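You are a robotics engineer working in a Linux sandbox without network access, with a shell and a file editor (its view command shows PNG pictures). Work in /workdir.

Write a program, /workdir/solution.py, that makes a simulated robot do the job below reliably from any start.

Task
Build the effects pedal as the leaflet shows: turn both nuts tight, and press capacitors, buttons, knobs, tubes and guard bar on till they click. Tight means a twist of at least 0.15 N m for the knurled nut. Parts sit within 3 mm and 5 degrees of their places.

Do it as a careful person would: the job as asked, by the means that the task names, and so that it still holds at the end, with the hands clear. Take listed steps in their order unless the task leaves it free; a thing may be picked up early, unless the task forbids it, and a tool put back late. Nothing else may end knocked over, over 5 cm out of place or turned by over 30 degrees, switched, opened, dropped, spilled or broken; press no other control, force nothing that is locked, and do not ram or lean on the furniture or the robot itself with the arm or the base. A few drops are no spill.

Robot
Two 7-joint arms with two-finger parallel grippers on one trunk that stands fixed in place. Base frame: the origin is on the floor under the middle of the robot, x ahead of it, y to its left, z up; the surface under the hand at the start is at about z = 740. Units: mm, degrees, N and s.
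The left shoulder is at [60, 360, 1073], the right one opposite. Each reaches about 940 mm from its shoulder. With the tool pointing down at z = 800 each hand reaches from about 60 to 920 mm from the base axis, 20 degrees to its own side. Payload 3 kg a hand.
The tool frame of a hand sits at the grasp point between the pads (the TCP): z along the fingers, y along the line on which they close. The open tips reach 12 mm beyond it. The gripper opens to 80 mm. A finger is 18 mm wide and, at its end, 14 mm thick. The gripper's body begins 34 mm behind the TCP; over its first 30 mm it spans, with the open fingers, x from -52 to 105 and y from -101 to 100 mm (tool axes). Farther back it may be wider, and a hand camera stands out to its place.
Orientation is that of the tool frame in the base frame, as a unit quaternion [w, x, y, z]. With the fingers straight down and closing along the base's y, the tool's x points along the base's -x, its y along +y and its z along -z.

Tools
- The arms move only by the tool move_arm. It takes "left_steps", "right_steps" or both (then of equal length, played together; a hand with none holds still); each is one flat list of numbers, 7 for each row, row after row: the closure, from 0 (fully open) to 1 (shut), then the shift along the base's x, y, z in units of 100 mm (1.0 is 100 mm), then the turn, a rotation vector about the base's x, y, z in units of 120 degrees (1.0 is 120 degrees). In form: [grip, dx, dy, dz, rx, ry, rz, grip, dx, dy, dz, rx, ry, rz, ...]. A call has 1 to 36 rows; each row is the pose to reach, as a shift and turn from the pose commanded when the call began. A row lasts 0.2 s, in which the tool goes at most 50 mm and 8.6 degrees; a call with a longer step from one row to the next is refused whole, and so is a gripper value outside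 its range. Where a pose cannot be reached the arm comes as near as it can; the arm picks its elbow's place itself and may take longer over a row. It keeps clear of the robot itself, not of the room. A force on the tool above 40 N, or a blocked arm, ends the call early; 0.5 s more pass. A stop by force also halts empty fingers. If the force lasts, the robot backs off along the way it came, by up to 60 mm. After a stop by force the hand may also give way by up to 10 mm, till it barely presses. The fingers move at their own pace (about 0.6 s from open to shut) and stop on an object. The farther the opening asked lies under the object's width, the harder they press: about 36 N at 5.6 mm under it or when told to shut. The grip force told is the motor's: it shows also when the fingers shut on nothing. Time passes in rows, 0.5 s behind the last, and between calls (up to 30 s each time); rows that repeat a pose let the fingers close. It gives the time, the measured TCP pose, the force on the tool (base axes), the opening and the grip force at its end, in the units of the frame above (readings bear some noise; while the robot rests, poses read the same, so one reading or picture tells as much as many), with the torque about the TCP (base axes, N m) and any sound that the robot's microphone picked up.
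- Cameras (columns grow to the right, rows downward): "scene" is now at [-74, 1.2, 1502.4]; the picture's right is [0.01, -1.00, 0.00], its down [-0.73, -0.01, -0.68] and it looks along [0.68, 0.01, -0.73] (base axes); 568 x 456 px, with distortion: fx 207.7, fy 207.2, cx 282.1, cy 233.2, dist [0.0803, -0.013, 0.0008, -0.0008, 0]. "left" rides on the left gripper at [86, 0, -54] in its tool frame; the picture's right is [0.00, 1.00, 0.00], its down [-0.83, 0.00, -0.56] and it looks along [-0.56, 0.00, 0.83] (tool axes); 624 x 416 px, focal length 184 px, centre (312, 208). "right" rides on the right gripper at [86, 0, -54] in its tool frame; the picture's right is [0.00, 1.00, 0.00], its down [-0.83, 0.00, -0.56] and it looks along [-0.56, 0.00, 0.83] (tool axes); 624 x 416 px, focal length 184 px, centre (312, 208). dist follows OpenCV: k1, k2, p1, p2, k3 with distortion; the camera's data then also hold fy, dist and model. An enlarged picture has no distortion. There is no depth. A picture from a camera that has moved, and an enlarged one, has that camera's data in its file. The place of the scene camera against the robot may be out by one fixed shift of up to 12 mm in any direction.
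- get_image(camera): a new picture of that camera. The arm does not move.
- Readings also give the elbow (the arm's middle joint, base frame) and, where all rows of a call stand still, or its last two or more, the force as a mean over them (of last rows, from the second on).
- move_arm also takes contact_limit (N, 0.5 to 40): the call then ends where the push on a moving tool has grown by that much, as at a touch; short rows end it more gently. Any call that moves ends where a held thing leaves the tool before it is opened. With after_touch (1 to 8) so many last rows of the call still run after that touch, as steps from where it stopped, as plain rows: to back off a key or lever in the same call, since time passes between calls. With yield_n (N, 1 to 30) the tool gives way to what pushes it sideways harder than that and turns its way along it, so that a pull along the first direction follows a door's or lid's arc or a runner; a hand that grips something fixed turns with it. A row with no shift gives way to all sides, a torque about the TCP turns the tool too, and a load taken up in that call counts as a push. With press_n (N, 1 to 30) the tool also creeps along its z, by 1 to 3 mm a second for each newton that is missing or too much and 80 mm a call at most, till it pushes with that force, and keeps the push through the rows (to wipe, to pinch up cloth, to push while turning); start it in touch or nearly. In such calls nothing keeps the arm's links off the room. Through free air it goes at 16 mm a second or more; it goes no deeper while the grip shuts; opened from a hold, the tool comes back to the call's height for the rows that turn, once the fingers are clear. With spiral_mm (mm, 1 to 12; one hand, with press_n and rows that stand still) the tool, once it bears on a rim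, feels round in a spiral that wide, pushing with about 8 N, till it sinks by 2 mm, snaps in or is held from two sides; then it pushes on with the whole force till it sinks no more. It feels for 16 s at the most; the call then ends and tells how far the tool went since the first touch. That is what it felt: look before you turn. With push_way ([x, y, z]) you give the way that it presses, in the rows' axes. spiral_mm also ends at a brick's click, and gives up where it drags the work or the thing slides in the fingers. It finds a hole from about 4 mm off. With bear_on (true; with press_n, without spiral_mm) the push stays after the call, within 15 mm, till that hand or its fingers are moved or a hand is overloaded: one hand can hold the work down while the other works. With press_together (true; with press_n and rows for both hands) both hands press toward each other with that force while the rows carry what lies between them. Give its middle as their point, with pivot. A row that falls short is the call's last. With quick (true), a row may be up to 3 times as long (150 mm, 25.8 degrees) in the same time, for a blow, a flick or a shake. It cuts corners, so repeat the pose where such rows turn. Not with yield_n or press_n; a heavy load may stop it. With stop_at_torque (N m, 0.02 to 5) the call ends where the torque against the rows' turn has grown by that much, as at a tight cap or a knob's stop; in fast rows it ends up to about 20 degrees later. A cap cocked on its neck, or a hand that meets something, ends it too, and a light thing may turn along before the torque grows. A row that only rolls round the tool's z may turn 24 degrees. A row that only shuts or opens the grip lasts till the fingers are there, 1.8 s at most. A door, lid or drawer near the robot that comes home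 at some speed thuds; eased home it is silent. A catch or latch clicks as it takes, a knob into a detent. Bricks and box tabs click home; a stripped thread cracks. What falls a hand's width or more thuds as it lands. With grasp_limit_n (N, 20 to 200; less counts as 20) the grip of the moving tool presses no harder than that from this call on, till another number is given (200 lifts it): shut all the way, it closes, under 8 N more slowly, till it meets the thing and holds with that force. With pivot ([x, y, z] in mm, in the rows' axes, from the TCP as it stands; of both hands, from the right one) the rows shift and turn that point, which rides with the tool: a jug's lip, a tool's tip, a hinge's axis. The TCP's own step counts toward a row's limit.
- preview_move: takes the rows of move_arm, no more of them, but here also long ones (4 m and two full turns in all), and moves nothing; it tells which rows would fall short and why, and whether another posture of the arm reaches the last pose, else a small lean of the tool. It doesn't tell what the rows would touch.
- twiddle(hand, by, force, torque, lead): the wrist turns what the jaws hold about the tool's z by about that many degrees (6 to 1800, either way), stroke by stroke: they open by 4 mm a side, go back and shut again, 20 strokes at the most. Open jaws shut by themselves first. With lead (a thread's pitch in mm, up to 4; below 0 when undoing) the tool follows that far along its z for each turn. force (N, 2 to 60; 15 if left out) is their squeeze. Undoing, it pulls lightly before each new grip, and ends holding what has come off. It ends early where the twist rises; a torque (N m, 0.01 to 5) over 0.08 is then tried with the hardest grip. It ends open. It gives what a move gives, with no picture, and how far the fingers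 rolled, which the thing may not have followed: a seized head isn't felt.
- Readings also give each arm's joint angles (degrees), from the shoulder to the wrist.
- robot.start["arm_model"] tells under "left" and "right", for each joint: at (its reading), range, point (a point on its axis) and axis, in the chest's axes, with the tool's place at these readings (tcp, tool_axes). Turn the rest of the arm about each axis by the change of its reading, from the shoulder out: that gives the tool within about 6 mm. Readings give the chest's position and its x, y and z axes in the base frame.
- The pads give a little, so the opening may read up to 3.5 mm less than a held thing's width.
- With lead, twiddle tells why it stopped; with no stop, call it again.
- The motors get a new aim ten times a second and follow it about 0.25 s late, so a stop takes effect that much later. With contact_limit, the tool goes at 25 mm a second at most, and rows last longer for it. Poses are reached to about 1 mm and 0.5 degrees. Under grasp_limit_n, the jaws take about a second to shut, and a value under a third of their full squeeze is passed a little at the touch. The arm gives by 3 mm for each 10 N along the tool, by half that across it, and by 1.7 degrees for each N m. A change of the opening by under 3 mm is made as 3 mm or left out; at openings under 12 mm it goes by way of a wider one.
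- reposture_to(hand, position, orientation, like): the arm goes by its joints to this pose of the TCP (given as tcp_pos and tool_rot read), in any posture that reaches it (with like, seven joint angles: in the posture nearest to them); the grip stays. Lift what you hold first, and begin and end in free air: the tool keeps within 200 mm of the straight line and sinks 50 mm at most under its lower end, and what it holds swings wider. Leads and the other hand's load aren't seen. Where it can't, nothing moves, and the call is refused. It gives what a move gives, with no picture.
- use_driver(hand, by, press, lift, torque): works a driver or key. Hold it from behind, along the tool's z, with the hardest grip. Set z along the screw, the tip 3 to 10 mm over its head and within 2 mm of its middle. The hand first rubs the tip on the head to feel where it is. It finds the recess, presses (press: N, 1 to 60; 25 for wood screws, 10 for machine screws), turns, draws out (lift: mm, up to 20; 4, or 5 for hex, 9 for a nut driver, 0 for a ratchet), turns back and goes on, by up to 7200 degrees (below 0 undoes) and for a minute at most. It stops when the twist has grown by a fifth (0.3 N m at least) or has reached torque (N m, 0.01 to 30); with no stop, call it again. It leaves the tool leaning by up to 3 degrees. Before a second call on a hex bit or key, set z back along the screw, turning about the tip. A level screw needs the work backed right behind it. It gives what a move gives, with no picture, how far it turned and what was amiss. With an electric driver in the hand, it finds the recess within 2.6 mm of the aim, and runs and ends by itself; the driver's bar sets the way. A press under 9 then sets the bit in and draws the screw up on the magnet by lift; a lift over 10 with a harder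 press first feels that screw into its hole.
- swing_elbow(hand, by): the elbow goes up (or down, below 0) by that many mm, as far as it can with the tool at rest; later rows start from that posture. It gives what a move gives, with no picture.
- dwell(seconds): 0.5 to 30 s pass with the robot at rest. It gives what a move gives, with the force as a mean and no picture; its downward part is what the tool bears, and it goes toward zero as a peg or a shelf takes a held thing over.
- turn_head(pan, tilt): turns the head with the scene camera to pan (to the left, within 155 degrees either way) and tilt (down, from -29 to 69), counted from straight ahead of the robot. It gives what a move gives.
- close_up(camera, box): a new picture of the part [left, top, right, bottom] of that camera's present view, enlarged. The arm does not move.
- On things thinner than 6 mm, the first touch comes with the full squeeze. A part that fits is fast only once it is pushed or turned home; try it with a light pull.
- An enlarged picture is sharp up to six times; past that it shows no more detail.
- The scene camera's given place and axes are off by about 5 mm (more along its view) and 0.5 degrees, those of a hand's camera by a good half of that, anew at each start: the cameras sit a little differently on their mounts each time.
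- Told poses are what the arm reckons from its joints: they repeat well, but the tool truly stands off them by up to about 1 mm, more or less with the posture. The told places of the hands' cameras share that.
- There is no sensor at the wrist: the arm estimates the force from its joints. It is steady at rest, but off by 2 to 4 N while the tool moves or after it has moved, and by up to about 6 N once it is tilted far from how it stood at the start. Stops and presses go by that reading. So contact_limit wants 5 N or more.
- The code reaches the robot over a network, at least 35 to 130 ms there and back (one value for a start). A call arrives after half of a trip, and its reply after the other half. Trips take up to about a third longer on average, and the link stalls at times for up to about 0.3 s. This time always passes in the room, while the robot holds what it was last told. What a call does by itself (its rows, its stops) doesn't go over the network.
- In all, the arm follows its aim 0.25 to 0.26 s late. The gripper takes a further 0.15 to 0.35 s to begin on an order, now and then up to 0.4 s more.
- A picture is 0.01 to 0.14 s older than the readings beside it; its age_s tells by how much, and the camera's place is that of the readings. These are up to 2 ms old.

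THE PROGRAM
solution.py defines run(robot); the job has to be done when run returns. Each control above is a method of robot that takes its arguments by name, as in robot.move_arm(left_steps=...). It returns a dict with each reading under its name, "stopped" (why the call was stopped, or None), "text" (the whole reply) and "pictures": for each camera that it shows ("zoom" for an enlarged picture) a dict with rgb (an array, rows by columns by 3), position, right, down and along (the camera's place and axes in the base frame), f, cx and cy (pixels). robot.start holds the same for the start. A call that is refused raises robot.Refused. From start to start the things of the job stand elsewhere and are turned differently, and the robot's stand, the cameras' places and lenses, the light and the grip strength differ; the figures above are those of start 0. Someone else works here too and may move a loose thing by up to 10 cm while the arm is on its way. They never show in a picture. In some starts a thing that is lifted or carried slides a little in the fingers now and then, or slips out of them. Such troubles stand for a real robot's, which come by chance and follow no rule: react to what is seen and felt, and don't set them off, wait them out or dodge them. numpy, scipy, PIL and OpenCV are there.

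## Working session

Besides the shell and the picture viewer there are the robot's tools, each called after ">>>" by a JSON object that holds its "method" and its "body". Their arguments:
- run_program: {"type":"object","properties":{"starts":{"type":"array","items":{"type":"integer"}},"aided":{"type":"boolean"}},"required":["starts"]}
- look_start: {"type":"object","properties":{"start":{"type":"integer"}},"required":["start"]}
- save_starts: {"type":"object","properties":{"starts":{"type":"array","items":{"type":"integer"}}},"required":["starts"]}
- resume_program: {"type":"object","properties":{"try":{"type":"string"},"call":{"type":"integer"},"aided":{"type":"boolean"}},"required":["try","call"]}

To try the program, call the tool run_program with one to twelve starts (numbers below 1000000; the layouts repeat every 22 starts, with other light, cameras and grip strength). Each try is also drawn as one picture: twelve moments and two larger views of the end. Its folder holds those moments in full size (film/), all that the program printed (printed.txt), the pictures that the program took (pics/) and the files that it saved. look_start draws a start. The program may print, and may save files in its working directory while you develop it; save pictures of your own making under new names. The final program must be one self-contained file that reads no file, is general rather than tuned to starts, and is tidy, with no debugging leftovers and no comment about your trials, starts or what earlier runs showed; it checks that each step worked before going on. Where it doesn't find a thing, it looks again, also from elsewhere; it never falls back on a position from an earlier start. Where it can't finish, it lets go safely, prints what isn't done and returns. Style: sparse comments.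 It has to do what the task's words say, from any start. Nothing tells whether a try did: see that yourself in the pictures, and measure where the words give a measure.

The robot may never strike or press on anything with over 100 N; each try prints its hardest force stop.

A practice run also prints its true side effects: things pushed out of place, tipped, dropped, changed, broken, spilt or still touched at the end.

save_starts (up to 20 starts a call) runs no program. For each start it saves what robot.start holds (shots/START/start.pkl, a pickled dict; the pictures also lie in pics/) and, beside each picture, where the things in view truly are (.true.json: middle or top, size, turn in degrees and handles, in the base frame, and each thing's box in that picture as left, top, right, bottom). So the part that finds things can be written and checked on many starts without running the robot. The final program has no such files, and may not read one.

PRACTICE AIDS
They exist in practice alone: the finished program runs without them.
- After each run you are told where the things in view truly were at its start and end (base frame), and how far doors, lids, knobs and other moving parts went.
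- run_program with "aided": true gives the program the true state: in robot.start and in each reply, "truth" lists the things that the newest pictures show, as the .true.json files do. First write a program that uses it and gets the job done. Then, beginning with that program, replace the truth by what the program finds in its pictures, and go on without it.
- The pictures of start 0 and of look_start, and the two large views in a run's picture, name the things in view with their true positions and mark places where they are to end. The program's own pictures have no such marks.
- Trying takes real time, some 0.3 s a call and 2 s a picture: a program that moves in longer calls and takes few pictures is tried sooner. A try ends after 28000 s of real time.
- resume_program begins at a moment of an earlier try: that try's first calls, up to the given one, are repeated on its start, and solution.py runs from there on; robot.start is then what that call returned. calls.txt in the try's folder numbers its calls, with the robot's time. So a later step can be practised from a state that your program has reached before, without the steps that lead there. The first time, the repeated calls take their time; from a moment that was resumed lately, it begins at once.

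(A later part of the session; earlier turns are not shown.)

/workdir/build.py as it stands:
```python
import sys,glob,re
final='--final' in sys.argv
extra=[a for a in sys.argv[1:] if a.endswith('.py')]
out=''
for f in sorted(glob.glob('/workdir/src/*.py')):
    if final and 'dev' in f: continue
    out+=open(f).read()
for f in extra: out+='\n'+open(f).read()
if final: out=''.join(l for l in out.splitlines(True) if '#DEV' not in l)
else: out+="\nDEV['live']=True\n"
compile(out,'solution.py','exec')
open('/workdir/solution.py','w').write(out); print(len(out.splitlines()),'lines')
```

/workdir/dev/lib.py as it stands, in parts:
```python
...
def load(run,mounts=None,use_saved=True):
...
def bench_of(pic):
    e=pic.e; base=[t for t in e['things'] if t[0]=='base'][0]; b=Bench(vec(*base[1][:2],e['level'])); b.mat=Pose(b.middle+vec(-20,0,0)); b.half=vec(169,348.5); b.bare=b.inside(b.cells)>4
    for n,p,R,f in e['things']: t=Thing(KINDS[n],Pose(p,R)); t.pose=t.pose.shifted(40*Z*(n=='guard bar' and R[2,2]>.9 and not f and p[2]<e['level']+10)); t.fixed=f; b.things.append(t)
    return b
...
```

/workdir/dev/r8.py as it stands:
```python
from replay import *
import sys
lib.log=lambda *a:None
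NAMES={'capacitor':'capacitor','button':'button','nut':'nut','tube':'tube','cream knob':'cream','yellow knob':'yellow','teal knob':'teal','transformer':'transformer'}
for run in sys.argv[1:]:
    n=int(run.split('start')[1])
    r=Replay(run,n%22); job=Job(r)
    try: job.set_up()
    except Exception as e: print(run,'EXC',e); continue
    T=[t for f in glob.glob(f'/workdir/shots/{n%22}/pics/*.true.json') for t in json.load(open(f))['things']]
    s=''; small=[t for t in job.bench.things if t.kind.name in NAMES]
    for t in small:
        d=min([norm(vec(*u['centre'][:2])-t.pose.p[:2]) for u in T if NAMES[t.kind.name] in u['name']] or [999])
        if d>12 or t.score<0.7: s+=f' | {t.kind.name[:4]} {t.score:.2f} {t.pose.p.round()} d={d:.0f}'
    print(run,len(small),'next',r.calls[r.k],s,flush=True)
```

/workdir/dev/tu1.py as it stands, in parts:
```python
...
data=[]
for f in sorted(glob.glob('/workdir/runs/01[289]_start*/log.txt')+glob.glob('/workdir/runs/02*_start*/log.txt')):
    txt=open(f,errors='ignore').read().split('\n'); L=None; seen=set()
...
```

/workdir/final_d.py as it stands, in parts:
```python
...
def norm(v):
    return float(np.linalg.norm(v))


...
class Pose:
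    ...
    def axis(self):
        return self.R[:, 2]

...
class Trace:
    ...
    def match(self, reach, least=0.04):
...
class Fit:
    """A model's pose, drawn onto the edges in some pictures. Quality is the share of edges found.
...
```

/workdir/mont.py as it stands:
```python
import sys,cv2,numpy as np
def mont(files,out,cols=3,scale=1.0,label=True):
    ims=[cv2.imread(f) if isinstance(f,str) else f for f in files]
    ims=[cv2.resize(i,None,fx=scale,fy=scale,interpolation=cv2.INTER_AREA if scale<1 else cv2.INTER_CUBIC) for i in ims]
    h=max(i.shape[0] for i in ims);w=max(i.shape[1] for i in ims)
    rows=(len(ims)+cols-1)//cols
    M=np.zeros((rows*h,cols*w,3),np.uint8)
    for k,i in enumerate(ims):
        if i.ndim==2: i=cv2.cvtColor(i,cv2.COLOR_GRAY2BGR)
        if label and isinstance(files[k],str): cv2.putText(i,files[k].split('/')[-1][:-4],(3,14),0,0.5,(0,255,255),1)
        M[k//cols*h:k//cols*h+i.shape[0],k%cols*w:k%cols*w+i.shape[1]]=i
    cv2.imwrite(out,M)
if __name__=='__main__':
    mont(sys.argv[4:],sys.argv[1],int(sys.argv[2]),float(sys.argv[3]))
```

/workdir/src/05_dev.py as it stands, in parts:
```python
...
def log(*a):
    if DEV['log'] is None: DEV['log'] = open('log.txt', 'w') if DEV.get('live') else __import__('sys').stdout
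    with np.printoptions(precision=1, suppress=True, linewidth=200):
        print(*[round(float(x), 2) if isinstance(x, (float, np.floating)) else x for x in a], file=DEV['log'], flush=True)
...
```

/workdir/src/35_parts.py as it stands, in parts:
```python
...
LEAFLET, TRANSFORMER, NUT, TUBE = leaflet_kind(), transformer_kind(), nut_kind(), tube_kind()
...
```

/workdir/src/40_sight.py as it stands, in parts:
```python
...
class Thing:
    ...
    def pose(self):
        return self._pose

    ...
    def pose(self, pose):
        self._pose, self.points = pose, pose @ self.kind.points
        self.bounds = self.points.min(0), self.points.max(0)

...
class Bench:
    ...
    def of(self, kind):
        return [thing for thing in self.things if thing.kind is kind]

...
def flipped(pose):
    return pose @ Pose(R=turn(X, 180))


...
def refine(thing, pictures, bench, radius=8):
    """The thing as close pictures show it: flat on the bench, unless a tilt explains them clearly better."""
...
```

View /workdir/runs/038_start137/film.png

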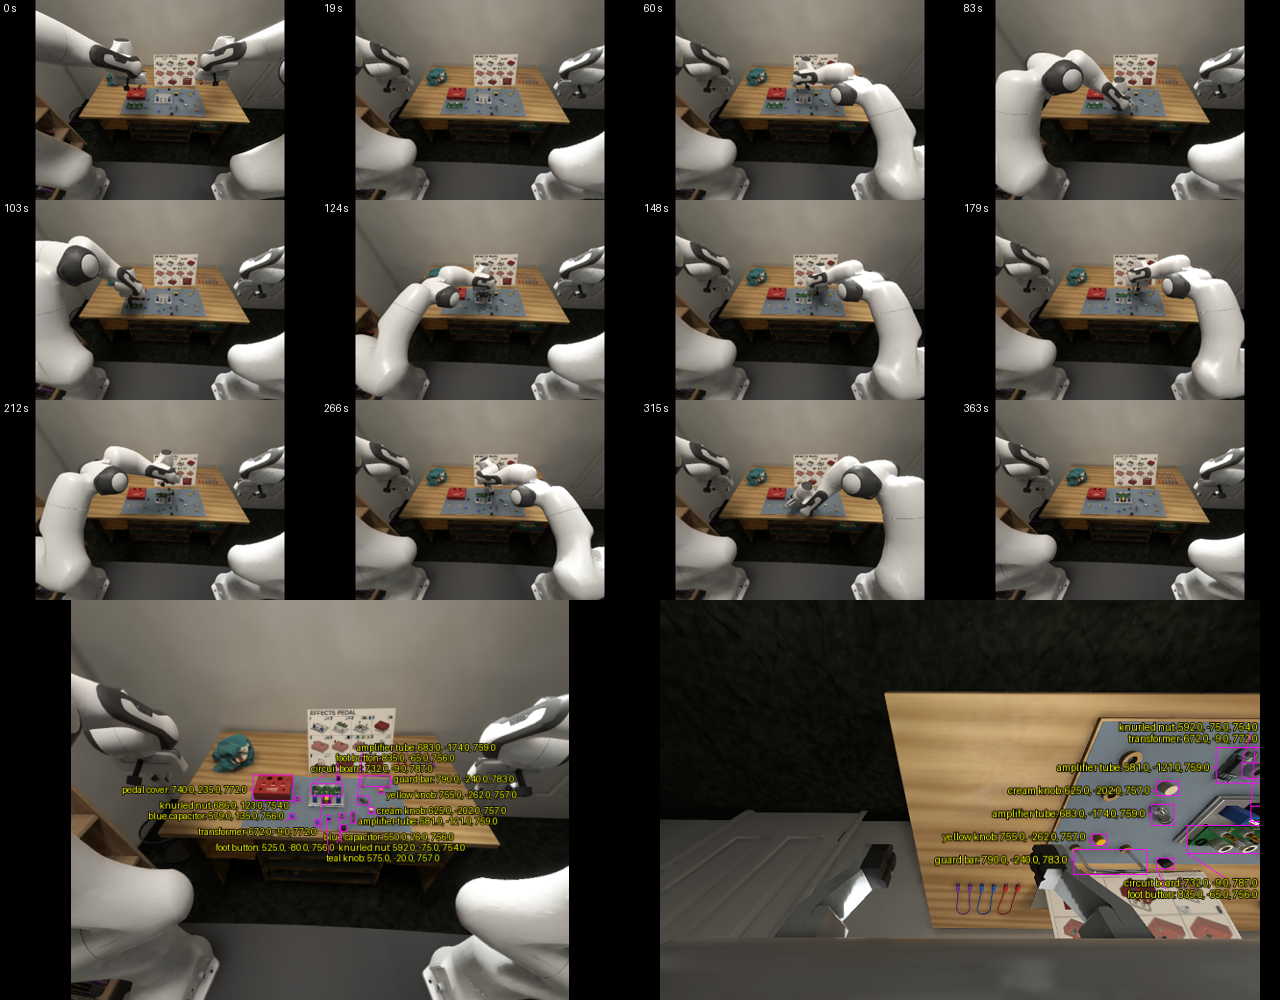

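```bash
cd /workdir/dev; grep -l "see transformer" ../runs/*/log.txt | wc -l; grep -l "see transformer" ../runs/*/log.txt | tail -70 | tr '\n' ' ' | sed 's/..\/runs\///g; s/\/log.txt//g'; cat > r14.py <<'EOF'
from lib import *
import lib, re, sys, time
lib.log=lambda *a:None
for run in sys.argv[1:]:
    L=load('/workdir/runs/'+run); s=run
    for line in open(f'/workdir/runs/{run}/log.txt'):
        m=re.match(r'see transformer \[(\d+)\] ([\d.]+)',line)
        if m:
            p=L[int(m[1])]; b=bench_of(p)
            th=[t for t in b.of(TRANSFORMER) if not t.fixed][0]
            if th.pose.axis[2]<0: th.pose=flipped(th.pose)
            t0=time.process_time()
            seen=refine(th,[p],b,10)
            s+=f' | old {m[2]} new {seen.score:.2f} z {seen.pose.axis[2]:.2f} d {norm(seen.pose.p-th.pose.p):.1f} {time.process_time()-t0:.1f}s'
        m=re.match(r'load (\d+) transformer ([\d.]+)',line)
        if m:
            p=L[int(m[1])]
            fit=Fit(TRANSFORMER.untoned,p.load[1],[p],(1,0.4,1,0.3,0.5,0.3),(2,1.2,0.8,0.5),held=True) if p.load[1].axis[2]<0 else None
            s+=f' | load {m[2]}->{fit and round(fit.quality,2)}'
    print(s,flush=True)
EOF
OMP_NUM_THREADS=1 python r14.py $(grep -l "see transformer" ../runs/0[23]*/log.txt | sed 's/..\/runs\///g; s/\/log.txt//g' | grep -v 038 | tail -48) 2>&1 | cut -c1-260; tail -22 /tmp/r8.txt
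```

```text
80
010_start9 012_start0 012_start1 012_start10 012_start12 012_start13 012_start14 012_start16 012_start17 012_start5 012_start9 018_start0 018_start1 018_start10 018_start11 018_start2 018_start3 018_start4 018_start5 018_start6 018_start7 018_start8 018_start9 019_start12 019_start14 019_start19 019_start21 021_start22 021_start23 021_start24 021_start25 021_start26 021_start27 021_start28 021_start29 021_start30 021_start31 021_start32 021_start33 022_start34 022_start35 022_start36 022_start37 022_start38 022_start39 022_start40 022_start41 022_start42 022_start43 022_start54 022_start76 029_start10 029_start36 029_start40 029_start44 029_start45 029_start46 029_start47 029_start48 029_start5 029_start50 029_start51 029_start52 034_start10 034_start14 034_start18 034_start19 034_start5 034_start9 038_start137 021_start22 | old 0.91 new 0.96 z 1.00 d 3.1 0.2s | old 0.84 new 0.87 z 1.00 d 0.6 0.2s | load 0.97->0.97 | load 0.94->0.94
021_start23 | old 0.89 new 0.88 z 1.00 d 1.8 0.2s | old 0.75 new 0.88 z 1.00 d 0.4 0.2s | load 0.97->0.97 | load 0.88->0.89
021_start24 | old 0.92 new 0.88 z 1.00 d 1.6 0.2s | old 0.85 new 0.79 z 1.00 d 0.7 0.8s | load 0.98->0.98 | load 0.9->0.9
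021_start25 | old 0.9 new 0.94 z 1.00 d 4.2 0.2s | old 0.88 new 0.89 z 1.00 d 2.1 0.2s | load 1.0->1.0 | load 0.99->0.99
021_start26 | old 0.88 new 0.88 z 1.00 d 1.4 0.2s | old 0.87 new 0.88 z 1.00 d 0.2 0.2s | load 0.98->0.98 | load 0.91->0.91
021_start27 | old 0.9 new 0.95 z 1.00 d 1.4 0.2s | old 0.89 new 0.90 z 1.00 d 0.7 0.3s | load 0.99->0.99 | load 0.93->0.93
021_start28 | old 0.76 new 0.78 z 1.00 d 1.2 0.3s | old 0.84 new 0.84 z 1.00 d 0.2 0.3s | load 0.87->0.87 | load 0.91->0.9
021_start29 | old 0.84 new 0.89 z 1.00 d 2.1 0.2s | old 0.55 new 0.92 z 1.00 d 0.7 0.2s | load 0.9->0.91 | load 0.82->0.83
021_start30 | old 0.9 new 0.88 z 1.00 d 0.4 0.2s | old 0.85 new 0.85 z 1.00 d 0.6 0.2s | load 0.97->0.97 | load 0.92->0.92
021_start31 | old 0.9 new 0.90 z 1.00 d 3.1 0.2s | old 0.87 new 0.88 z 1.00 d 0.4 0.3s | load 0.98->0.99 | load 0.92->0.92
021_start32 | old 0.9 new 0.94 z 1.00 d 4.1 0.2s | old 0.87 new 0.86 z 1.00 d 0.5 0.2s | load 0.97->0.97 | load 0.92->0.92
021_start33 | old 0.82 new 0.85 z 0.79 d 8.5 0.8s | old 0.89 new 0.88 z 0.76 d 1.0 0.8s | load 0.92->0.93 | load 0.9->0.88
022_start34 | old 0.9 new 0.93 z 1.00 d 4.0 0.2s | old 0.87 new 0.88 z 1.00 d 1.8 0.2s | load 0.96->0.96 | load 0.99->0.99
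022_start35 | old 0.82 new 0.82 z 1.00 d 1.1 0.2s | old 0.87 new 0.86 z 1.00 d 1.0 0.2s | load 0.97->0.97 | load 0.96->0.96
022_start36 | old 0.91 new 0.97 z 1.00 d 0.3 0.3s | old 0.89 new 0.89 z 1.00 d 0.5 0.3s | load 0.97->0.97 | load 0.9->0.91
022_start37 | old 0.83 new 0.89 z 1.00 d 2.3 0.2s | old 0.88 new 0.88 z 1.00 d 0.8 0.2s | load 0.98->0.98 | load 0.93->0.93
022_start38 | old 0.81 new 0.81 z 1.00 d 1.5 0.2s | old 0.85 new 0.83 z 1.00 d 0.3 0.2s | load 0.96->0.96 | load 0.95->0.95
022_start39 | old 0.04 new 0.08 z -1.00 d 9.0 0.8s | old 0.88 new 0.94 z 1.00 d 1.6 0.2s | old 0.89 new 0.90 z 1.00 d 1.5 0.2s | load 0.98->0.98 | load 0.92->0.92
022_start40 | old 0.76 new 0.77 z 0.88 d 5.2 0.8s | old 0.86 new 0.87 z 0.88 d 0.7 0.3s | load 0.96->0.96 | load 0.92->0.92
022_start41 | old 0.08 new 0.25 z -0.72 d 15.8 0.8s | old 0.8 new 0.82 z 1.00 d 2.2 0.8s | old 0.75 new 0.90 z 1.00 d 0.4 0.2s | load 0.96->0.96 | load 0.9->0.91
022_start42 | old 0.86 new 0.89 z 1.00 d 0.7 0.2s | old 0.87 new 0.93 z 1.00 d 0.6 0.3s | load 0.95->0.95 | load 0.91->0.93
022_start43 | old 0.76 new 0.82 z 1.00 d 0.9 0.2s | old 0.86 new 0.85 z 1.00 d 0.6 0.2s | load 0.97->0.97 | load 0.87->0.87
022_start54 | old 0.9 new 0.95 z 1.00 d 3.8 0.2s | old 0.89 new 0.90 z 1.00 d 0.3 0.2s | load 0.98->0.98 | load 0.92->0.92
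022_start76 | old 0.88 new 0.91 z 1.00 d 3.5 0.2s | old 0.86 new 0.85 z 1.00 d 0.7 0.2s | load 0.92->0.92 | load 0.9->0.9
029_start10 | old 0.9 new 0.94 z 1.00 d 1.6 0.2s | old 0.87 new 0.89 z 1.00 d 0.5 0.2s | load 0.97->0.97 | load 0.89->0.9
029_start36 | old 0.9 new 0.96 z 1.00 d 0.5 0.3s | old 0.88 new 0.88 z 1.00 d 0.5 0.3s | load 0.97->0.98 | load 0.89->0.9
029_start40 | old 0.75 new 0.76 z 0.88 d 5.8 0.8s | old 0.82 new 0.84 z 0.88 d 1.0 0.3s | load 0.96->0.96 | load 0.9->0.9
029_start44 | old 0.9 new 0.96 z 1.00 d 3.8 0.2s | old 0.87 new 0.87 z 1.00 d 0.9 0.2s | load 0.97->0.97 | load 0.88->0.89
029_start45 | old 0.85 new 0.83 z 1.00 d 2.0 0.2s | old 0.87 new 0.85 z 1.00 d 0.4 0.2s | load 0.95->0.95 | load 0.88->0.88
029_start46 | old 0.85 new 0.81 z 1.00 d 0.9 0.2s | old 0.79 new 0.81 z 1.00 d 1.2 0.2s | load 0.98->0.98 | load 0.91->0.91
029_start47 | old 0.92 new 0.98 z 1.00 d 1.4 0.2s | old 0.76 new 0.90 z 1.00 d 1.8 0.2s | load 0.98->0.98 | load 0.89->0.91
029_start48 | old 0.86 new 0.87 z 1.00 d 1.2 0.2s | old 0.75 new 0.89 z 1.00 d 0.3 0.2s | load 0.97->0.97 | load 0.9->0.9
029_start5 | old 0.88 new 0.94 z 1.00 d 0.7 0.2s | old 0.86 new 0.87 z 1.00 d 1.4 0.2s | load 0.98->0.98 | load 0.92->0.92
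029_start50 | old 0.8 new 0.81 z 1.00 d 1.1 0.3s | old 0.84 new 0.87 z 1.00 d 0.3 0.3s | load 0.96->0.96 | load 0.88->0.88
029_start51 | old 0.82 new 0.88 z 1.00 d 2.2 0.2s | old 0.83 new 0.81 z 1.00 d 0.8 0.2s | load 0.9->0.9 | load 0.96->0.96
029_start52 | old 0.88 new 0.88 z 1.00 d 1.2 0.2s | old 0.86 new 0.87 z 1.00 d 0.4 0.2s | load 0.33->0.33 | load 0.98->0.98
034_start10 | old 0.9 new 0.93 z 1.00 d 4.6 0.2s | old 0.87 new 0.88 z 1.00 d 0.7 0.2s | load 0.97->0.97 | load 0.9->0.9
034_start14 | old 0.9 new 0.93 z 1.00 d 1.3 0.3s | old 0.87 new 0.87 z 1.00 d 0.4 0.3s | load 0.97->0.97 | load 0.91->0.91
034_start18 | old 0.77 new 0.77 z 0.88 d 6.0 0.8s | old 0.83 new 0.85 z 0.88 d 1.1 0.3s | load 0.97->0.97 | load 0.93->0.93
034_start19 | old 0.86 new 0.88 z 1.00 d 2.2 0.3s | old 0.87 new 0.88 z 1.00 d 0.7 0.3s | load 0.98->0.98 | load 0.91->0.91
034_start5 | old 0.89 new 0.95 z 1.00 d 0.9 0.2s | old 0.86 new 0.87 z 1.00 d 0.7 0.2s | load 0.98->0.98 | load 0.9->0.9
034_start9 | old 0.87 new 0.84 z 1.00 d 4.4 0.2s | old 0.89 new 0.90 z 1.00 d 0.5 0.2s | load 0.99->0.99 | load 0.91->0.91
033_start112 12 next 29 
033_start113 12 next 41 
033_start114 12 next 29 
033_start115 12 next 29 
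033_start116 12 next 29 
033_start117 12 next 29 
033_start118 12 next 29 
033_start119 12 next 52 
033_start120 12 next 29 
033_start121 12 next 29 
033_start122 12 next 29 
033_start123 12 next 40 
035_start101 12 next 29 
035_start115 12 next 29 
035_start124 12 next 41 
035_start125 12 next 41 
035_start126 12 next 29 
035_start127 12 next 29  | nut 0.59 [ 509. -102.  745.] d=1
```

```bash
cd /workdir; sleep 200; tail -19 /tmp/r8.txt; pgrep -f r8.py
```

```text
033_start123 12 next 40 
035_start101 12 next 29 
035_start115 12 next 29 
035_start124 12 next 41 
035_start125 12 next 41 
035_start126 12 next 29 
035_start127 12 next 29  | nut 0.59 [ 509. -102.  745.] d=1
035_start128 12 next 28 
035_start129 12 next 41 
035_start130 12 next 41  | crea 0.59 [ 787. -201.  760.] d=3
035_start131 12 next 29 
035_start132 12 next 41  | capa 0.60 [724.  54. 756.] d=1
035_start133 12 next 29 
037_start126 12 next 28 
037_start131 12 next 29  | crea 0.70 [ 666. -229.  757.] d=3
037_start134 12 next 29  | butt 0.84 [ 568. -237.  762.] d=169 | nut 0.66 [ 403. -177.  753.] d=180
037_start135 12 next 41 
037_start136 12 next 29 
037_start137 12 next 28 
15804
15902
```

```bash
cd /workdir; sleep 100; tail -7 /tmp/r8.txt; python build.py --final; python -c "import solution"; awk 'length>130{print FILENAME": "FNR": "length}' solution.py; python -m pyflakes solution.py 2>&1 | head; grep -n "DEV\|log(\|open(" solution.py | head; head -30 solution.py; cp solution.py final_e.py; cp -r src src_bak_039
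```

```text
037_start136 12 next 29 
037_start137 12 next 28 
037_start138 12 next 29 
037_start139 12 next 29 
037_start140 12 next 29 
037_start141 12 next 52 
037_start142 12 next 29  | capa 0.63 [894. -94. 756.] d=4
2558 lines
python3.13: No module named pyflakes
217:        return np.log(self.colour(P).mean(-1) + 4)
222:        logs = np.log(self.soft + 4)
226:                          np.log((self.soft.mean(2) + 4) / (around + np.float32(4)))])
"""Builds the effects pedal: finds the parts with the hand cameras, and fits them in the leaflet's order."""
from collections import Counter
from copy import copy
from functools import cache, cached_property

import cv2
import numpy as np
from scipy.spatial.transform import Rotation

X, Y, Z = np.eye(3)


def vec(*v):
    return np.array(v, float)


def norm(v):
    return float(np.linalg.norm(v))


def unit(v):
    return v / (np.linalg.norm(v, axis=-1, keepdims=True) + 1e-12)


def grid(*axes):
    return np.stack(np.meshgrid(*axes, indexing="ij"), -1).reshape(-1, len(axes)).astype(float)


def ramp(v, lo, hi):
    return np.clip((v - lo) / (hi - lo), 0, 1)
```

>>> {"method": "run_program", "body": {"starts": [137,144,145,146,147,148,149,150,151,152,153,154], "aided": false}}

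```text
start 137: the program ran to its end; ended at 1223 s after 682 calls; force stops 0; side effects: none; picture: runs/039_start137/film.png
truly, at the start (base frame, mm): circuit board middle [600.0, 235.0, 778.0], turned -90.0 degrees; transformer middle [767.0, -130.0, 761.0], turned -2.0 degrees; pedal cover middle [740.0, 235.0, 772.0], turned -90.0 degrees; blue capacitor middle [550.0, 26.0, 756.0], turned -59.0 degrees; blue capacitor middle [579.0, 135.0, 756.0], turned -45.0 degrees; knurled nut middle [686.0, 123.0, 754.0], turned -165.0 degrees; knurled nut middle [592.0, -75.0, 754.0], turned -61.0 degrees; foot button middle [835.0, -65.0, 756.0], turned -71.0 degrees; foot button middle [525.0, -80.0, 756.0], turned -178.0 degrees; cream knob middle [625.0, -202.0, 757.0], turned 141.0 degrees; yellow knob middle [755.0, -262.0, 757.0], turned -70.0 degrees; teal knob middle [816.0, 52.0, 757.0], turned -85.0 degrees; amplifier tube middle [581.0, -121.0, 759.0], turned -93.0 degrees; amplifier tube middle [683.0, -174.0, 759.0], turned -43.0 degrees; guard bar middle [790.0, -240.0, 783.0], turned -90.0 degrees; pedal base middle [705.0, -10.0, 783.0], turned -90.0 degrees
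truly, at the end (base frame, mm): circuit board middle [733.0, -9.0, 787.0], turned -90.0 degrees; transformer middle [673.0, -8.0, 772.0], turned 89.0 degrees; pedal cover middle [706.0, -8.0, 778.0], turned -90.0 degrees; blue capacitor middle [747.0, 44.0, 779.0], turned -131.0 degrees; blue capacitor middle [746.0, -62.0, 779.0], turned 109.0 degrees; knurled nut middle [670.0, 44.0, 802.0], turned 146.0 degrees; knurled nut middle [670.0, -60.0, 802.0], turned -55.0 degrees; foot button middle [670.0, -60.0, 816.0], turned -162.0 degrees; foot button middle [670.0, 44.0, 816.0], turned -178.0 degrees; cream knob middle [714.0, 35.0, 807.0], turned 125.0 degrees; yellow knob middle [714.0, -9.0, 807.0], turned -176.0 degrees; teal knob middle [713.0, -53.0, 807.0], turned -101.0 degrees; amplifier tube middle [747.0, 15.0, 811.0], turned -164.0 degrees; amplifier tube middle [746.0, -33.0, 811.0], turned -44.0 degrees; guard bar middle [746.0, -8.0, 827.0], turned -90.0 degrees
The pedal is built.

start 144: the program ran to its end; ended at 1222 s after 696 calls; force stops 0; side effects: none; picture: runs/039_start144/film.png
truly, at the start (base frame, mm): circuit board middle [625.0, 224.0, 770.0], turned -173.0 degrees; transformer middle [621.0, -67.0, 761.0], turned -3.0 degrees; pedal cover middle [790.0, 235.0, 772.0], turned -90.0 degrees; blue capacitor middle [870.0, -260.0, 756.0], turned -6.0 degrees; blue capacitor middle [662.0, -117.0, 756.0], turned -92.0 degrees; knurled nut middle [605.0, 114.0, 754.0], turned -94.0 degrees; knurled nut middle [753.0, -265.0, 754.0], turned 62.0 degrees; foot button middle [821.0, 108.0, 756.0], turned 156.0 degrees; foot button middle [807.0, -211.0, 756.0], turned -161.0 degrees; cream knob middle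 [668.0, -169.0, 757.0], turned -12.0 degrees; yellow knob middle [597.0, -260.0, 757.0], turned -91.0 degrees; teal knob middle [685.0, 119.0, 757.0], turned 11.0 degrees; amplifier tube middle [812.0, -136.0, 759.0], turned 143.0 degrees; amplifier tube middle [589.0, -221.0, 759.0], turned 21.0 degrees; guard bar middle [840.0, -240.0, 783.0], turned -90.0 degrees; pedal base middle [755.0, -10.0, 783.0], turned -90.0 degrees
truly, at the end (base frame, mm): circuit board middle [784.0, -9.0, 787.0], turned -90.0 degrees; transformer middle [724.0, -8.0, 772.0], turned 90.0 degrees; pedal cover middle [758.0, -9.0, 778.0], turned -90.0 degrees; blue capacitor middle [798.0, -62.0, 779.0], turned 86.0 degrees; blue capacitor middle [799.0, 44.0, 779.0], turned -124.0 degrees; knurled nut middle [721.0, -61.0, 802.0], turned -127.0 degrees; knurled nut middle [722.0, 43.0, 802.0], turned 82.0 degrees; foot button middle [722.0, 43.0, 816.0], turned 171.0 degrees; foot button middle [721.0, -61.0, 816.0], turned 93.0 degrees; cream knob middle [766.0, 35.0, 807.0], turned -22.0 degrees; yellow knob middle [765.0, -9.0, 807.0], turned -122.0 degrees; teal knob middle [765.0, -53.0, 807.0], turned -32.0 degrees; amplifier tube middle [798.0, -33.0, 811.0], turned 76.0 degrees; amplifier tube middle [798.0, 15.0, 811.0], turned 91.0 degrees; guard bar middle [798.0, -10.0, 827.0], turned -91.0 degrees
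The pedal is built.

start 145: the program ran to its end; ended at 1419 s after 806 calls; force stops 0; side effects: none; picture: runs/039_start145/film.png
truly, at the start (base frame, mm): circuit board middle [654.0, 142.0, 770.0], turned -170.0 degrees; transformer middle [681.0, -207.0, 761.0], turned -1.0 degrees; pedal cover middle [786.0, 276.0, 772.0], turned 170.0 degrees; blue capacitor middle [753.0, 109.0, 756.0], turned 93.0 degrees; blue capacitor middle [588.0, -96.0, 756.0], turned -33.0 degrees; knurled nut middle [876.0, -299.0, 754.0], turned 174.0 degrees; knurled nut middle [888.0, -135.0, 754.0], turned -127.0 degrees; foot button middle [569.0, -3.0, 756.0], turned -128.0 degrees; foot button middle [756.0, -235.0, 756.0], turned 153.0 degrees; cream knob middle [551.0, -160.0, 749.0], turned 86.0 degrees; yellow knob middle [711.0, -257.0, 757.0], turned -146.0 degrees; teal knob middle [645.0, -128.0, 757.0], turned -164.0 degrees; amplifier tube middle [785.0, -124.0, 759.0], turned -136.0 degrees; amplifier tube middle [862.0, -57.0, 759.0], turned -58.0 degrees; guard bar middle [840.0, -240.0, 783.0], turned -90.0 degrees; pedal base middle [755.0, -10.0, 783.0], turned -90.0 degrees
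truly, at the end (base frame, mm): circuit board middle [785.0, -11.0, 787.0], turned -91.0 degrees; transformer middle [724.0, -9.0, 772.0], turned 89.0 degrees; pedal cover middle [759.0, -9.0, 778.0], turned -91.0 degrees; blue capacitor middle [798.0, -64.0, 779.0], turned 109.0 degrees; blue capacitor middle [800.0, 42.0, 779.0], turned -125.0 degrees; knurled nut middle [724.0, 43.0, 802.0], turned 171.0 degrees; knurled nut middle [722.0, -61.0, 802.0], turned -70.0 degrees; foot button middle [724.0, 43.0, 816.0], turned -132.0 degrees; foot button middle [722.0, -61.0, 816.0], turned -165.0 degrees; cream knob middle [767.0, 34.0, 807.0], turned 37.0 degrees; yellow knob middle [766.0, -10.0, 807.0], turned -132.0 degrees; teal knob middle [766.0, -54.0, 807.0], turned -120.0 degrees; amplifier tube middle [800.0, 13.0, 811.0], turned 76.0 degrees; amplifier tube middle [799.0, -35.0, 811.0], turned 76.0 degrees; guard bar middle [799.0, -10.0, 827.0], turned -91.0 degrees
The pedal is built.

start 146: the program ran to its end; ended at 1266 s after 728 calls; force stops 0; side effects: none; picture: runs/039_start146/film.png
truly, at the start (base frame, mm): circuit board middle [500.0, 235.0, 778.0], turned -90.0 degrees; transformer middle [426.0, 60.0, 761.0], turned 135.0 degrees; pedal cover middle [640.0, 235.0, 772.0], turned -90.0 degrees; blue capacitor middle [557.0, 128.0, 756.0], turned 40.0 degrees; blue capacitor middle [639.0, -190.0, 756.0], turned 91.0 degrees; knurled nut middle [457.0, 120.0, 754.0], turned -40.0 degrees; knurled nut middle [704.0, -94.0, 754.0], turned 100.0 degrees; foot button middle [428.0, -43.0, 756.0], turned 2.0 degrees; foot button middle [703.0, -8.0, 756.0], turned -161.0 degrees; cream knob middle [731.0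, -226.0, 757.0], turned 177.0 degrees; yellow knob middle [416.0, -233.0, 757.0], turned -129.0 degrees; teal knob middle [732.0, 129.0, 757.0], turned -60.0 degrees; amplifier tube middle [591.0, -241.0, 759.0], turned 3.0 degrees; amplifier tube middle [498.0, -247.0, 759.0], turned 87.0 degrees; guard bar middle [690.0, -240.0, 783.0], turned -90.0 degrees; pedal base middle [605.0, -10.0, 783.0], turned -90.0 degrees
truly, at the end (base frame, mm): circuit board middle [634.0, -10.0, 787.0], turned -91.0 degrees; transformer middle [574.0, -10.0, 772.0], turned 89.0 degrees; pedal cover middle [607.0, -9.0, 778.0], turned -91.0 degrees; blue capacitor middle [648.0, 42.0, 779.0], turned 109.0 degrees; blue capacitor middle [647.0, -64.0, 779.0], turned -49.0 degrees; knurled nut middle [570.0, -61.0, 802.0], turned -81.0 degrees; knurled nut middle [572.0, 43.0, 802.0], turned 42.0 degrees; foot button middle [572.0, 43.0, 816.0], turned 17.0 degrees; foot button middle [570.0, -61.0, 816.0], turned 93.0 degrees; cream knob middle [615.0, 34.0, 807.0], turned -154.0 degrees; yellow knob middle [615.0, -10.0, 807.0], turned -116.0 degrees; teal knob middle [614.0, -54.0, 807.0], turned -32.0 degrees; amplifier tube middle [647.0, -35.0, 811.0], turned -44.0 degrees; amplifier tube middle [648.0, 13.0, 811.0], turned -164.0 degrees; guard bar middle [647.0, -10.0, 827.0], turned -91.0 degrees; teal t-shirt middle [879.0, 482.0, 783.0], its own corners (two of the hem, then the upper outer ends) [[971.0, 492.0, 743.0], [868.0, 467.0, 743.0], [962.0, 594.0, 755.0], [947.0, 423.0, 741.0]], the middle of its top edge [769.0, 514.0, 745.0], 12% lying open
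Setback: the fingers shut at 0 mm on the capacitor.
The pedal is built.

start 147: the program ran to its end; ended at 1337 s after 727 calls; force stops 0; side effects: none; picture: runs/039_start147/film.png
truly, at the start (base frame, mm): circuit board middle [564.0, 164.0, 776.0], turned 88.0 degrees; transformer middle [584.0, -156.0, 761.0], turned 165.0 degrees; pedal cover middle [744.0, 260.0, 772.0], turned 83.0 degrees; blue capacitor middle [504.0, -268.0, 747.0], turned -79.0 degrees; blue capacitor middle [825.0, -261.0, 756.0], turned -128.0 degrees; knurled nut middle [645.0, 117.0, 754.0], turned 54.0 degrees; knurled nut middle [545.0, -275.0, 754.0], turned 69.0 degrees; foot button middle [617.0, 9.0, 756.0], turned -103.0 degrees; foot button middle [600.0, -204.0, 756.0], turned -81.0 degrees; cream knob middle [574.0, -32.0, 757.0], turned 130.0 degrees; yellow knob middle [609.0, -292.0, 757.0], turned -113.0 degrees; teal knob middle [516.0, -77.0, 757.0], turned 137.0 degrees; amplifier tube middle [523.0, 39.0, 759.0], turned 158.0 degrees; amplifier tube middle [563.0, -78.0, 759.0], turned -129.0 degrees; guard bar middle [790.0, -240.0, 783.0], turned -90.0 degrees; pedal base middle [705.0, -10.0, 783.0], turned -90.0 degrees
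truly, at the end (base frame, mm): circuit board middle [731.0, -9.0, 787.0], turned -91.0 degrees; transformer middle [672.0, -8.0, 772.0], turned -91.0 degrees; pedal cover middle [705.0, -8.0, 778.0], turned -92.0 degrees; blue capacitor middle [746.0, 44.0, 779.0], turned -133.0 degrees; knurled nut middle [668.0, -60.0, 802.0], turned 14.0 degrees; knurled nut middle [671.0, 44.0, 802.0], turned 103.0 degrees; foot button middle [671.0, 44.0, 816.0], turned -164.0 degrees; foot button middle [668.0, -60.0, 816.0], turned -69.0 degrees; cream knob middle [713.0, 36.0, 807.0], turned 143.0 degrees; yellow knob middle [712.0, -8.0, 807.0], turned -69.0 degrees; teal knob middle [711.0, -52.0, 807.0], turned 106.0 degrees; amplifier tube middle [746.0, 15.0, 811.0], turned -164.0 degrees; amplifier tube middle [744.0, -33.0, 811.0], turned 91.0 degrees; guard bar middle [745.0, -9.0, 827.0], turned -92.0 degrees
The pedal is built.

start 148: the program ran to its end; ended at 1269 s after 727 calls; force stops 0; side effects: none; picture: runs/039_start148/film.png
truly, at the start (base frame, mm): circuit board middle [600.0, 285.0, 778.0], turned -90.0 degrees; transformer middle [566.0, 164.0, 761.0], turned 81.0 degrees; pedal cover middle [744.0, 319.0, 772.0], turned 139.0 degrees; blue capacitor middle [839.0, -88.0, 756.0], turned 39.0 degrees; blue capacitor middle [814.0, -33.0, 756.0], turned -148.0 degrees; knurled nut middle [582.0, -148.0, 754.0], turned -102.0 degrees; knurled nut middle [517.0, 115.0, 754.0], turned 79.0 degrees; foot button middle [598.0, -60.0, 756.0], turned 147.0 degrees; foot button middle [822.0, 37.0, 756.0], turned 65.0 degrees; cream knob middle [530.0, -191.0, 757.0], turned 8.0 degrees; yellow knob middle [749.0,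 -165.0, 757.0], turned -84.0 degrees; teal knob middle [694.0, -148.0, 757.0], turned -180.0 degrees; amplifier tube middle [518.0, -129.0, 759.0], turned -29.0 degrees; amplifier tube middle [590.0, -13.0, 759.0], turned -127.0 degrees; guard bar middle [790.0, -190.0, 783.0], turned -90.0 degrees; pedal base middle [705.0, 40.0, 783.0], turned -90.0 degrees
truly, at the end (base frame, mm): circuit board middle [735.0, 41.0, 787.0], turned -90.0 degrees; transformer middle [675.0, 41.0, 772.0], turned 90.0 degrees; pedal cover middle [709.0, 41.0, 778.0], turned -90.0 degrees; blue capacitor middle [749.0, -12.0, 779.0], turned 131.0 degrees; blue capacitor middle [748.0, 94.0, 779.0], turned -127.0 degrees; knurled nut middle [673.0, -11.0, 802.0], turned -99.0 degrees; knurled nut middle [672.0, 93.0, 802.0], turned 50.0 degrees; foot button middle [672.0, 93.0, 816.0], turned 163.0 degrees; foot button middle [673.0, -11.0, 816.0], turned -8.0 degrees; cream knob middle [715.0, 85.0, 807.0], turned 24.0 degrees; yellow knob middle [716.0, 41.0, 807.0], turned -98.0 degrees; teal knob middle [716.0, -3.0, 807.0], turned -119.0 degrees; amplifier tube middle [749.0, 17.0, 811.0], turned -42.0 degrees; amplifier tube middle [749.0, 65.0, 811.0], turned -162.0 degrees; guard bar middle [749.0, 41.0, 827.0], turned -90.0 degrees
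The pedal is built.

start 149: the program ran to its end; ended at 1213 s after 697 calls; force stops 0; side effects: none; picture: runs/039_start149/film.png
truly, at the start (base frame, mm): circuit board middle [560.0, 268.0, 776.0], turned -34.0 degrees; transformer middle [607.0, 49.0, 761.0], turned 121.0 degrees; pedal cover middle [750.0, 271.0, 772.0], turned 43.0 degrees; blue capacitor middle [527.0, 158.0, 756.0], turned -24.0 degrees; blue capacitor middle [594.0, -191.0, 756.0], turned -89.0 degrees; knurled nut middle [508.0, -103.0, 751.0], turned 173.0 degrees; knurled nut middle [819.0, -84.0, 754.0], turned -105.0 degrees; foot button middle [797.0, -32.0, 756.0], turned 155.0 degrees; foot button middle [685.0, -125.0, 756.0], turned 92.0 degrees; cream knob middle [738.0, -109.0, 757.0], turned 172.0 degrees; yellow knob middle [547.0, -7.0, 757.0], turned -73.0 degrees; teal knob middle [521.0, -161.0, 757.0], turned -53.0 degrees; amplifier tube middle [596.0, -67.0, 759.0], turned 151.0 degrees; amplifier tube middle [714.0, -180.0, 759.0], turned 90.0 degrees; guard bar middle [790.0, -190.0, 783.0], turned -90.0 degrees; pedal base middle [705.0, 40.0, 783.0], turned -90.0 degrees
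truly, at the end (base frame, mm): circuit board middle [731.0, 40.0, 787.0], turned -90.0 degrees; transformer middle [671.0, 41.0, 772.0], turned -90.0 degrees; pedal cover middle [705.0, 41.0, 778.0], turned -90.0 degrees; blue capacitor middle [745.0, -13.0, 779.0], turned 109.0 degrees; blue capacitor middle [746.0, 93.0, 779.0], turned -112.0 degrees; knurled nut middle [669.0, 93.0, 802.0], turned 75.0 degrees; knurled nut middle [669.0, -11.0, 802.0], turned -72.0 degrees; foot button middle [669.0, -11.0, 816.0], turned -176.0 degrees; foot button middle [669.0, 93.0, 816.0], turned 107.0 degrees; cream knob middle [713.0, 85.0, 807.0], turned -113.0 degrees; yellow knob middle [712.0, 41.0, 807.0], turned -74.0 degrees; teal knob middle [712.0, -3.0, 807.0], turned -98.0 degrees; amplifier tube middle [746.0, 64.0, 811.0], turned -164.0 degrees; amplifier tube middle [745.0, 16.0, 811.0], turned 136.0 degrees; guard bar middle [745.0, 41.0, 827.0], turned -90.0 degrees
The pedal is built.

start 150: the program ran to its end; ended at 1301 s after 726 calls; force stops 0; side effects: none; picture: runs/039_start150/film.png
truly, at the start (base frame, mm): circuit board middle [655.0, 117.0, 770.0], turned 4.0 degrees; transformer middle [552.0, 262.0, 757.0], turned 80.0 degrees; pedal cover middle [833.0, 261.0, 772.0], turned 97.0 degrees; blue capacitor middle [547.0, -179.0, 747.0], turned 165.0 degrees; blue capacitor middle [619.0, -165.0, 756.0], turned 80.0 degrees; knurled nut middle [577.0, -267.0, 754.0], turned -92.0 degrees; knurled nut middle [775.0, -124.0, 754.0], turned 26.0 degrees; foot button middle [793.0, -220.0, 756.0], turned -166.0 degrees; foot button middle [696.0, -188.0, 756.0], turned 77.0 degrees; cream knob middle [764.0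, -180.0, 757.0], turned 167.0 degrees; yellow knob middle [791.0, -280.0, 757.0], turned -94.0 degrees; teal knob middle [843.0, -149.0, 757.0], turned -120.0 degrees; amplifier tube middle [623.0, -38.0, 759.0], turned 168.0 degrees; amplifier tube middle [600.0, -92.0, 759.0], turned 167.0 degrees; guard bar middle [840.0, -240.0, 783.0], turned -90.0 degrees; pedal base middle [755.0, -10.0, 783.0], turned -90.0 degrees
truly, at the end (base frame, mm): circuit board middle [783.0, -10.0, 787.0], turned -90.0 degrees; transformer middle [723.0, -10.0, 772.0], turned 90.0 degrees; pedal cover middle [756.0, -10.0, 778.0], turned -90.0 degrees; blue capacitor middle [796.0, -63.0, 779.0], turned -139.0 degrees; blue capacitor middle [797.0, 43.0, 779.0], turned -128.0 degrees; knurled nut middle [720.0, -62.0, 802.0], turned -102.0 degrees; knurled nut middle [721.0, 42.0, 802.0], turned -16.0 degrees; foot button middle [721.0, 42.0, 816.0], turned 178.0 degrees; foot button middle [720.0, -62.0, 816.0], turned 91.0 degrees; cream knob middle [764.0, 34.0, 807.0], turned 166.0 degrees; yellow knob middle [764.0, -10.0, 807.0], turned -109.0 degrees; teal knob middle [764.0, -54.0, 807.0], turned -150.0 degrees; amplifier tube middle [797.0, -34.0, 811.0], turned 77.0 degrees; amplifier tube middle [797.0, 14.0, 811.0], turned 92.0 degrees; guard bar middle [796.0, -10.0, 827.0], turned -90.0 degrees
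The pedal is built.

start 151: the program ran to its end; ended at 1318 s after 758 calls; force stops 0; side effects: none; picture: runs/039_start151/film.png
truly, at the start (base frame, mm): circuit board middle [540.0, 346.0, 774.0], turned -118.0 degrees; transformer middle [522.0, -175.0, 761.0], turned 69.0 degrees; pedal cover middle [744.0, 312.0, 772.0], turned -14.0 degrees; blue capacitor middle [831.0, 155.0, 756.0], turned -58.0 degrees; blue capacitor middle [585.0, 211.0, 756.0], turned -62.0 degrees; knurled nut middle [666.0, -57.0, 754.0], turned -108.0 degrees; knurled nut middle [809.0, 95.0, 754.0], turned -157.0 degrees; foot button middle [516.0, 38.0, 756.0], turned 35.0 degrees; foot button middle [833.0, -1.0, 756.0], turned -57.0 degrees; cream knob middle [833.0, -80.0, 757.0], turned 119.0 degrees; yellow knob middle [614.0, -133.0, 757.0], turned 105.0 degrees; teal knob middle [831.0, -155.0, 757.0], turned 4.0 degrees; amplifier tube middle [565.0, -3.0, 759.0], turned -155.0 degrees; amplifier tube middle [662.0, -121.0, 759.0], turned 51.0 degrees; guard bar middle [790.0, -140.0, 783.0], turned -90.0 degrees; pedal base middle [705.0, 90.0, 783.0], turned -90.0 degrees
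truly, at the end (base frame, mm): circuit board middle [732.0, 90.0, 787.0], turned -90.0 degrees; transformer middle [672.0, 90.0, 772.0], turned 90.0 degrees; pedal cover middle [706.0, 91.0, 778.0], turned -90.0 degrees; blue capacitor middle [746.0, 143.0, 779.0], turned -131.0 degrees; blue capacitor middle [746.0, 37.0, 779.0], turned 131.0 degrees; knurled nut middle [669.0, 38.0, 802.0], turned -147.0 degrees; knurled nut middle [670.0, 142.0, 802.0], turned -70.0 degrees; foot button middle [669.0, 38.0, 816.0], turned 20.0 degrees; foot button middle [670.0, 142.0, 816.0], turned 3.0 degrees; cream knob middle [713.0, 135.0, 807.0], turned 134.0 degrees; yellow knob middle [713.0, 91.0, 807.0], turned 135.0 degrees; teal knob middle [713.0, 47.0, 807.0], turned 109.0 degrees; amplifier tube middle [746.0, 114.0, 811.0], turned -163.0 degrees; amplifier tube middle [746.0, 66.0, 811.0], turned 137.0 degrees; guard bar middle [746.0, 90.0, 827.0], turned -90.0 degrees
The pedal is built.

start 152: the program ran to its end; ended at 1358 s after 794 calls; force stops 0; side effects: none; picture: runs/039_start152/film.png
truly, at the start (base frame, mm): circuit board middle [528.0, 350.0, 777.0], turned 139.0 degrees; transformer middle [758.0, 223.0, 761.0], turned -165.0 degrees; pedal cover middle [690.0, 335.0, 772.0], turned -90.0 degrees; blue capacitor middle [781.0, -133.0, 756.0], turned -28.0 degrees; blue capacitor middle [689.0, -27.0, 756.0], turned 10.0 degrees; knurled nut middle [488.0, -78.0, 754.0], turned -40.0 degrees; knurled nut middle [785.0, -10.0, 754.0], turned 6.0 degrees; foot button middle [580.0, 199.0, 756.0], turned 72.0 degrees; foot button middle [513.0, -123.0, 756.0], turned 89.0 degrees; cream knob middle [784.0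, -199.0, 757.0], turned 66.0 degrees; yellow knob middle [522.0, 23.0, 757.0], turned -74.0 degrees; teal knob middle [560.0, 37.0, 757.0], turned 104.0 degrees; amplifier tube middle [636.0, -45.0, 759.0], turned 98.0 degrees; amplifier tube middle [487.0, 67.0, 759.0], turned -164.0 degrees; guard bar middle [740.0, -140.0, 783.0], turned -90.0 degrees; pedal base middle [655.0, 90.0, 783.0], turned -90.0 degrees
truly, at the end (base frame, mm): circuit board middle [682.0, 92.0, 787.0], turned -91.0 degrees; transformer middle [622.0, 92.0, 772.0], turned -91.0 degrees; pedal cover middle [656.0, 93.0, 778.0], turned -91.0 degrees; blue capacitor middle [696.0, 39.0, 779.0], turned 108.0 degrees; blue capacitor middle [697.0, 145.0, 779.0], turned -97.0 degrees; knurled nut middle [619.0, 40.0, 802.0], turned -52.0 degrees; knurled nut middle [620.0, 144.0, 802.0], turned 65.0 degrees; foot button middle [619.0, 40.0, 816.0], turned 86.0 degrees; foot button middle [620.0, 144.0, 816.0], turned 118.0 degrees; cream knob middle [664.0, 136.0, 807.0], turned -85.0 degrees; yellow knob middle [663.0, 92.0, 807.0], turned -120.0 degrees; teal knob middle [663.0, 48.0, 807.0], turned -180.0 degrees; amplifier tube middle [696.0, 68.0, 811.0], turned 136.0 degrees; amplifier tube middle [697.0, 116.0, 811.0], turned -164.0 degrees; guard bar middle [696.0, 92.0, 827.0], turned -90.0 degrees; teal t-shirt middle [929.0, 582.0, 783.0], its own corners (two of the hem, then the upper outer ends) [[1021.0, 592.0, 743.0], [918.0, 567.0, 743.0], [1012.0, 694.0, 755.0], [997.0, 523.0, 741.0]], the middle of its top edge [819.0, 614.0, 745.0], 12% lying open
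The pedal is built.

start 153: the program ran to its end; ended at 1201 s after 663 calls; force stops 0; side effects: none; picture: runs/039_start153/film.png
truly, at the start (base frame, mm): circuit board middle [543.0, 202.0, 776.0], turned 48.0 degrees; transformer middle [773.0, 59.0, 761.0], turned 50.0 degrees; pedal cover middle [690.0, 185.0, 772.0], turned -90.0 degrees; blue capacitor middle [751.0, -198.0, 756.0], turned 99.0 degrees; knurled nut middle [468.0, -330.0, 754.0], turned 130.0 degrees; knurled nut middle [478.0, -200.0, 754.0], turned -143.0 degrees; foot button middle [588.0, 68.0, 756.0], turned 66.0 degrees; foot button middle [626.0, -189.0, 756.0], turned 0.0 degrees; cream knob middle [668.0, -232.0, 757.0], turned 8.0 degrees; yellow knob middle [552.0, -156.0, 757.0], turned 147.0 degrees; teal knob middle [711.0, -165.0, 757.0], turned -60.0 degrees; amplifier tube middle [581.0, -296.0, 759.0], turned 58.0 degrees; amplifier tube middle [632.0, -229.0, 759.0], turned 52.0 degrees; guard bar middle [740.0, -290.0, 783.0], turned -90.0 degrees; pedal base middle [655.0, -60.0, 783.0], turned -90.0 degrees; pedal kit board middle [635.0, -60.0, 749.0], turned -90.0 degrees
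truly, at the end (base frame, mm): circuit board middle [682.0, -62.0, 787.0], turned -90.0 degrees; transformer middle [621.0, -62.0, 772.0], turned 91.0 degrees; pedal cover middle [656.0, -62.0, 778.0], turned -90.0 degrees; blue capacitor middle [696.0, -9.0, 779.0], turned -109.0 degrees; knurled nut middle [619.0, -9.0, 802.0], turned 143.0 degrees; knurled nut middle [620.0, -113.0, 802.0], turned -146.0 degrees; foot button middle [619.0, -9.0, 816.0], turned 67.0 degrees; foot button middle [620.0, -113.0, 816.0], turned 14.0 degrees; cream knob middle [663.0, -18.0, 807.0], turned 9.0 degrees; yellow knob middle [663.0, -62.0, 807.0], turned 149.0 degrees; teal knob middle [664.0, -106.0, 807.0], turned -105.0 degrees; amplifier tube middle [696.0, -86.0, 811.0], turned 137.0 degrees; amplifier tube middle [696.0, -38.0, 811.0], turned -162.0 degrees; guard bar middle [696.0, -62.0, 827.0], turned -90.0 degrees; blue plug middle [921.0, -547.0, 746.0], turned 90.0 degrees; purple plug middle [921.0, -582.0, 746.0], turned 90.0 degrees
The pedal is built.

start 154: the program ran to its end; ended at 1276 s after 714 calls; force stops 0; side effects: none; picture: runs/039_start154/film.png
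truly, at the start (base frame, mm): circuit board middle [557.0, 211.0, 777.0], turned 63.0 degrees; transformer middle [524.0, -37.0, 761.0], turned 139.0 degrees; pedal cover middle [690.0, 185.0, 772.0], turned -90.0 degrees; blue capacitor middle [772.0, -10.0, 756.0], turned 145.0 degrees; blue capacitor middle [723.0, 53.0, 756.0], turned 123.0 degrees; knurled nut middle [533.0, -301.0, 754.0], turned 96.0 degrees; knurled nut middle [477.0, -332.0, 754.0], turned -31.0 degrees; foot button middle [755.0, -173.0, 756.0], turned 64.0 degrees; foot button middle [672.0, -335.0, 756.0], turned 96.0 degrees; cream knob middle [481.0, -246.0, 757.0], turned -93.0 degrees; yellow knob middle [792.0, -274.0, 757.0], turned -60.0 degrees; teal knob middle [829.0, -319.0, 749.0], turned -103.0 degrees; amplifier tube middle [483.0, -104.0, 759.0], turned -49.0 degrees; amplifier tube middle [705.0, -274.0, 759.0], turned 110.0 degrees; guard bar middle [740.0, -290.0, 783.0], turned -90.0 degrees; pedal base middle [655.0, -60.0, 783.0], turned -90.0 degrees
truly, at the end (base frame, mm): circuit board middle [684.0, -57.0, 787.0], turned -90.0 degrees; transformer middle [623.0, -57.0, 772.0], turned 90.0 degrees; pedal cover middle [657.0, -57.0, 778.0], turned -90.0 degrees; blue capacitor middle [698.0, -4.0, 779.0], turned 71.0 degrees; blue capacitor middle [697.0, -110.0, 779.0], turned 131.0 degrees; knurled nut middle [622.0, -5.0, 802.0], turned 109.0 degrees; knurled nut middle [621.0, -109.0, 802.0], turned -10.0 degrees; foot button middle [622.0, -5.0, 816.0], turned 34.0 degrees; foot button middle [621.0, -109.0, 816.0], turned 127.0 degrees; cream knob middle [665.0, -13.0, 807.0], turned -108.0 degrees; yellow knob middle [665.0, -57.0, 807.0], turned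 0.0 degrees; teal knob middle [664.0, -101.0, 807.0], turned 143.0 degrees; amplifier tube middle [697.0, -81.0, 811.0], turned -43.0 degrees; amplifier tube middle [527.0, 37.0, 759.0], turned 136.0 degrees; guard bar middle [741.0, -290.0, 783.0], turned -90.0 degrees; pedal kit board middle [636.0, -60.0, 749.0], turned -90.0 degrees
Setback: the right arm did not get to its place.
Setback: the right arm did not get to its place.
Setback: the right arm did not get to its place.
Setback: the right arm did not get to its place.
Setback: the right arm did not get to its place.
Setback: the right arm did not get to its place.
Setback: the right arm did not get to its place.
Setback: the right arm did not get to its place.
Setback: the right arm did not get to its place.
Setback: the right arm did not get to its place.
Setback: the right arm did not get to its place.
Setback: the right arm did not get to its place.
Setback: the right arm did not get to its place.
Setback: the right arm did not get to its place.
Setback: the right arm did not get to its place.
Setback: the right arm did not get to its place.
Setback: the right arm did not get to its place.
Setback: the right arm did not get to its place.
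Stopped: the tube could not be fitted.
Not done: tube, guard bar
```

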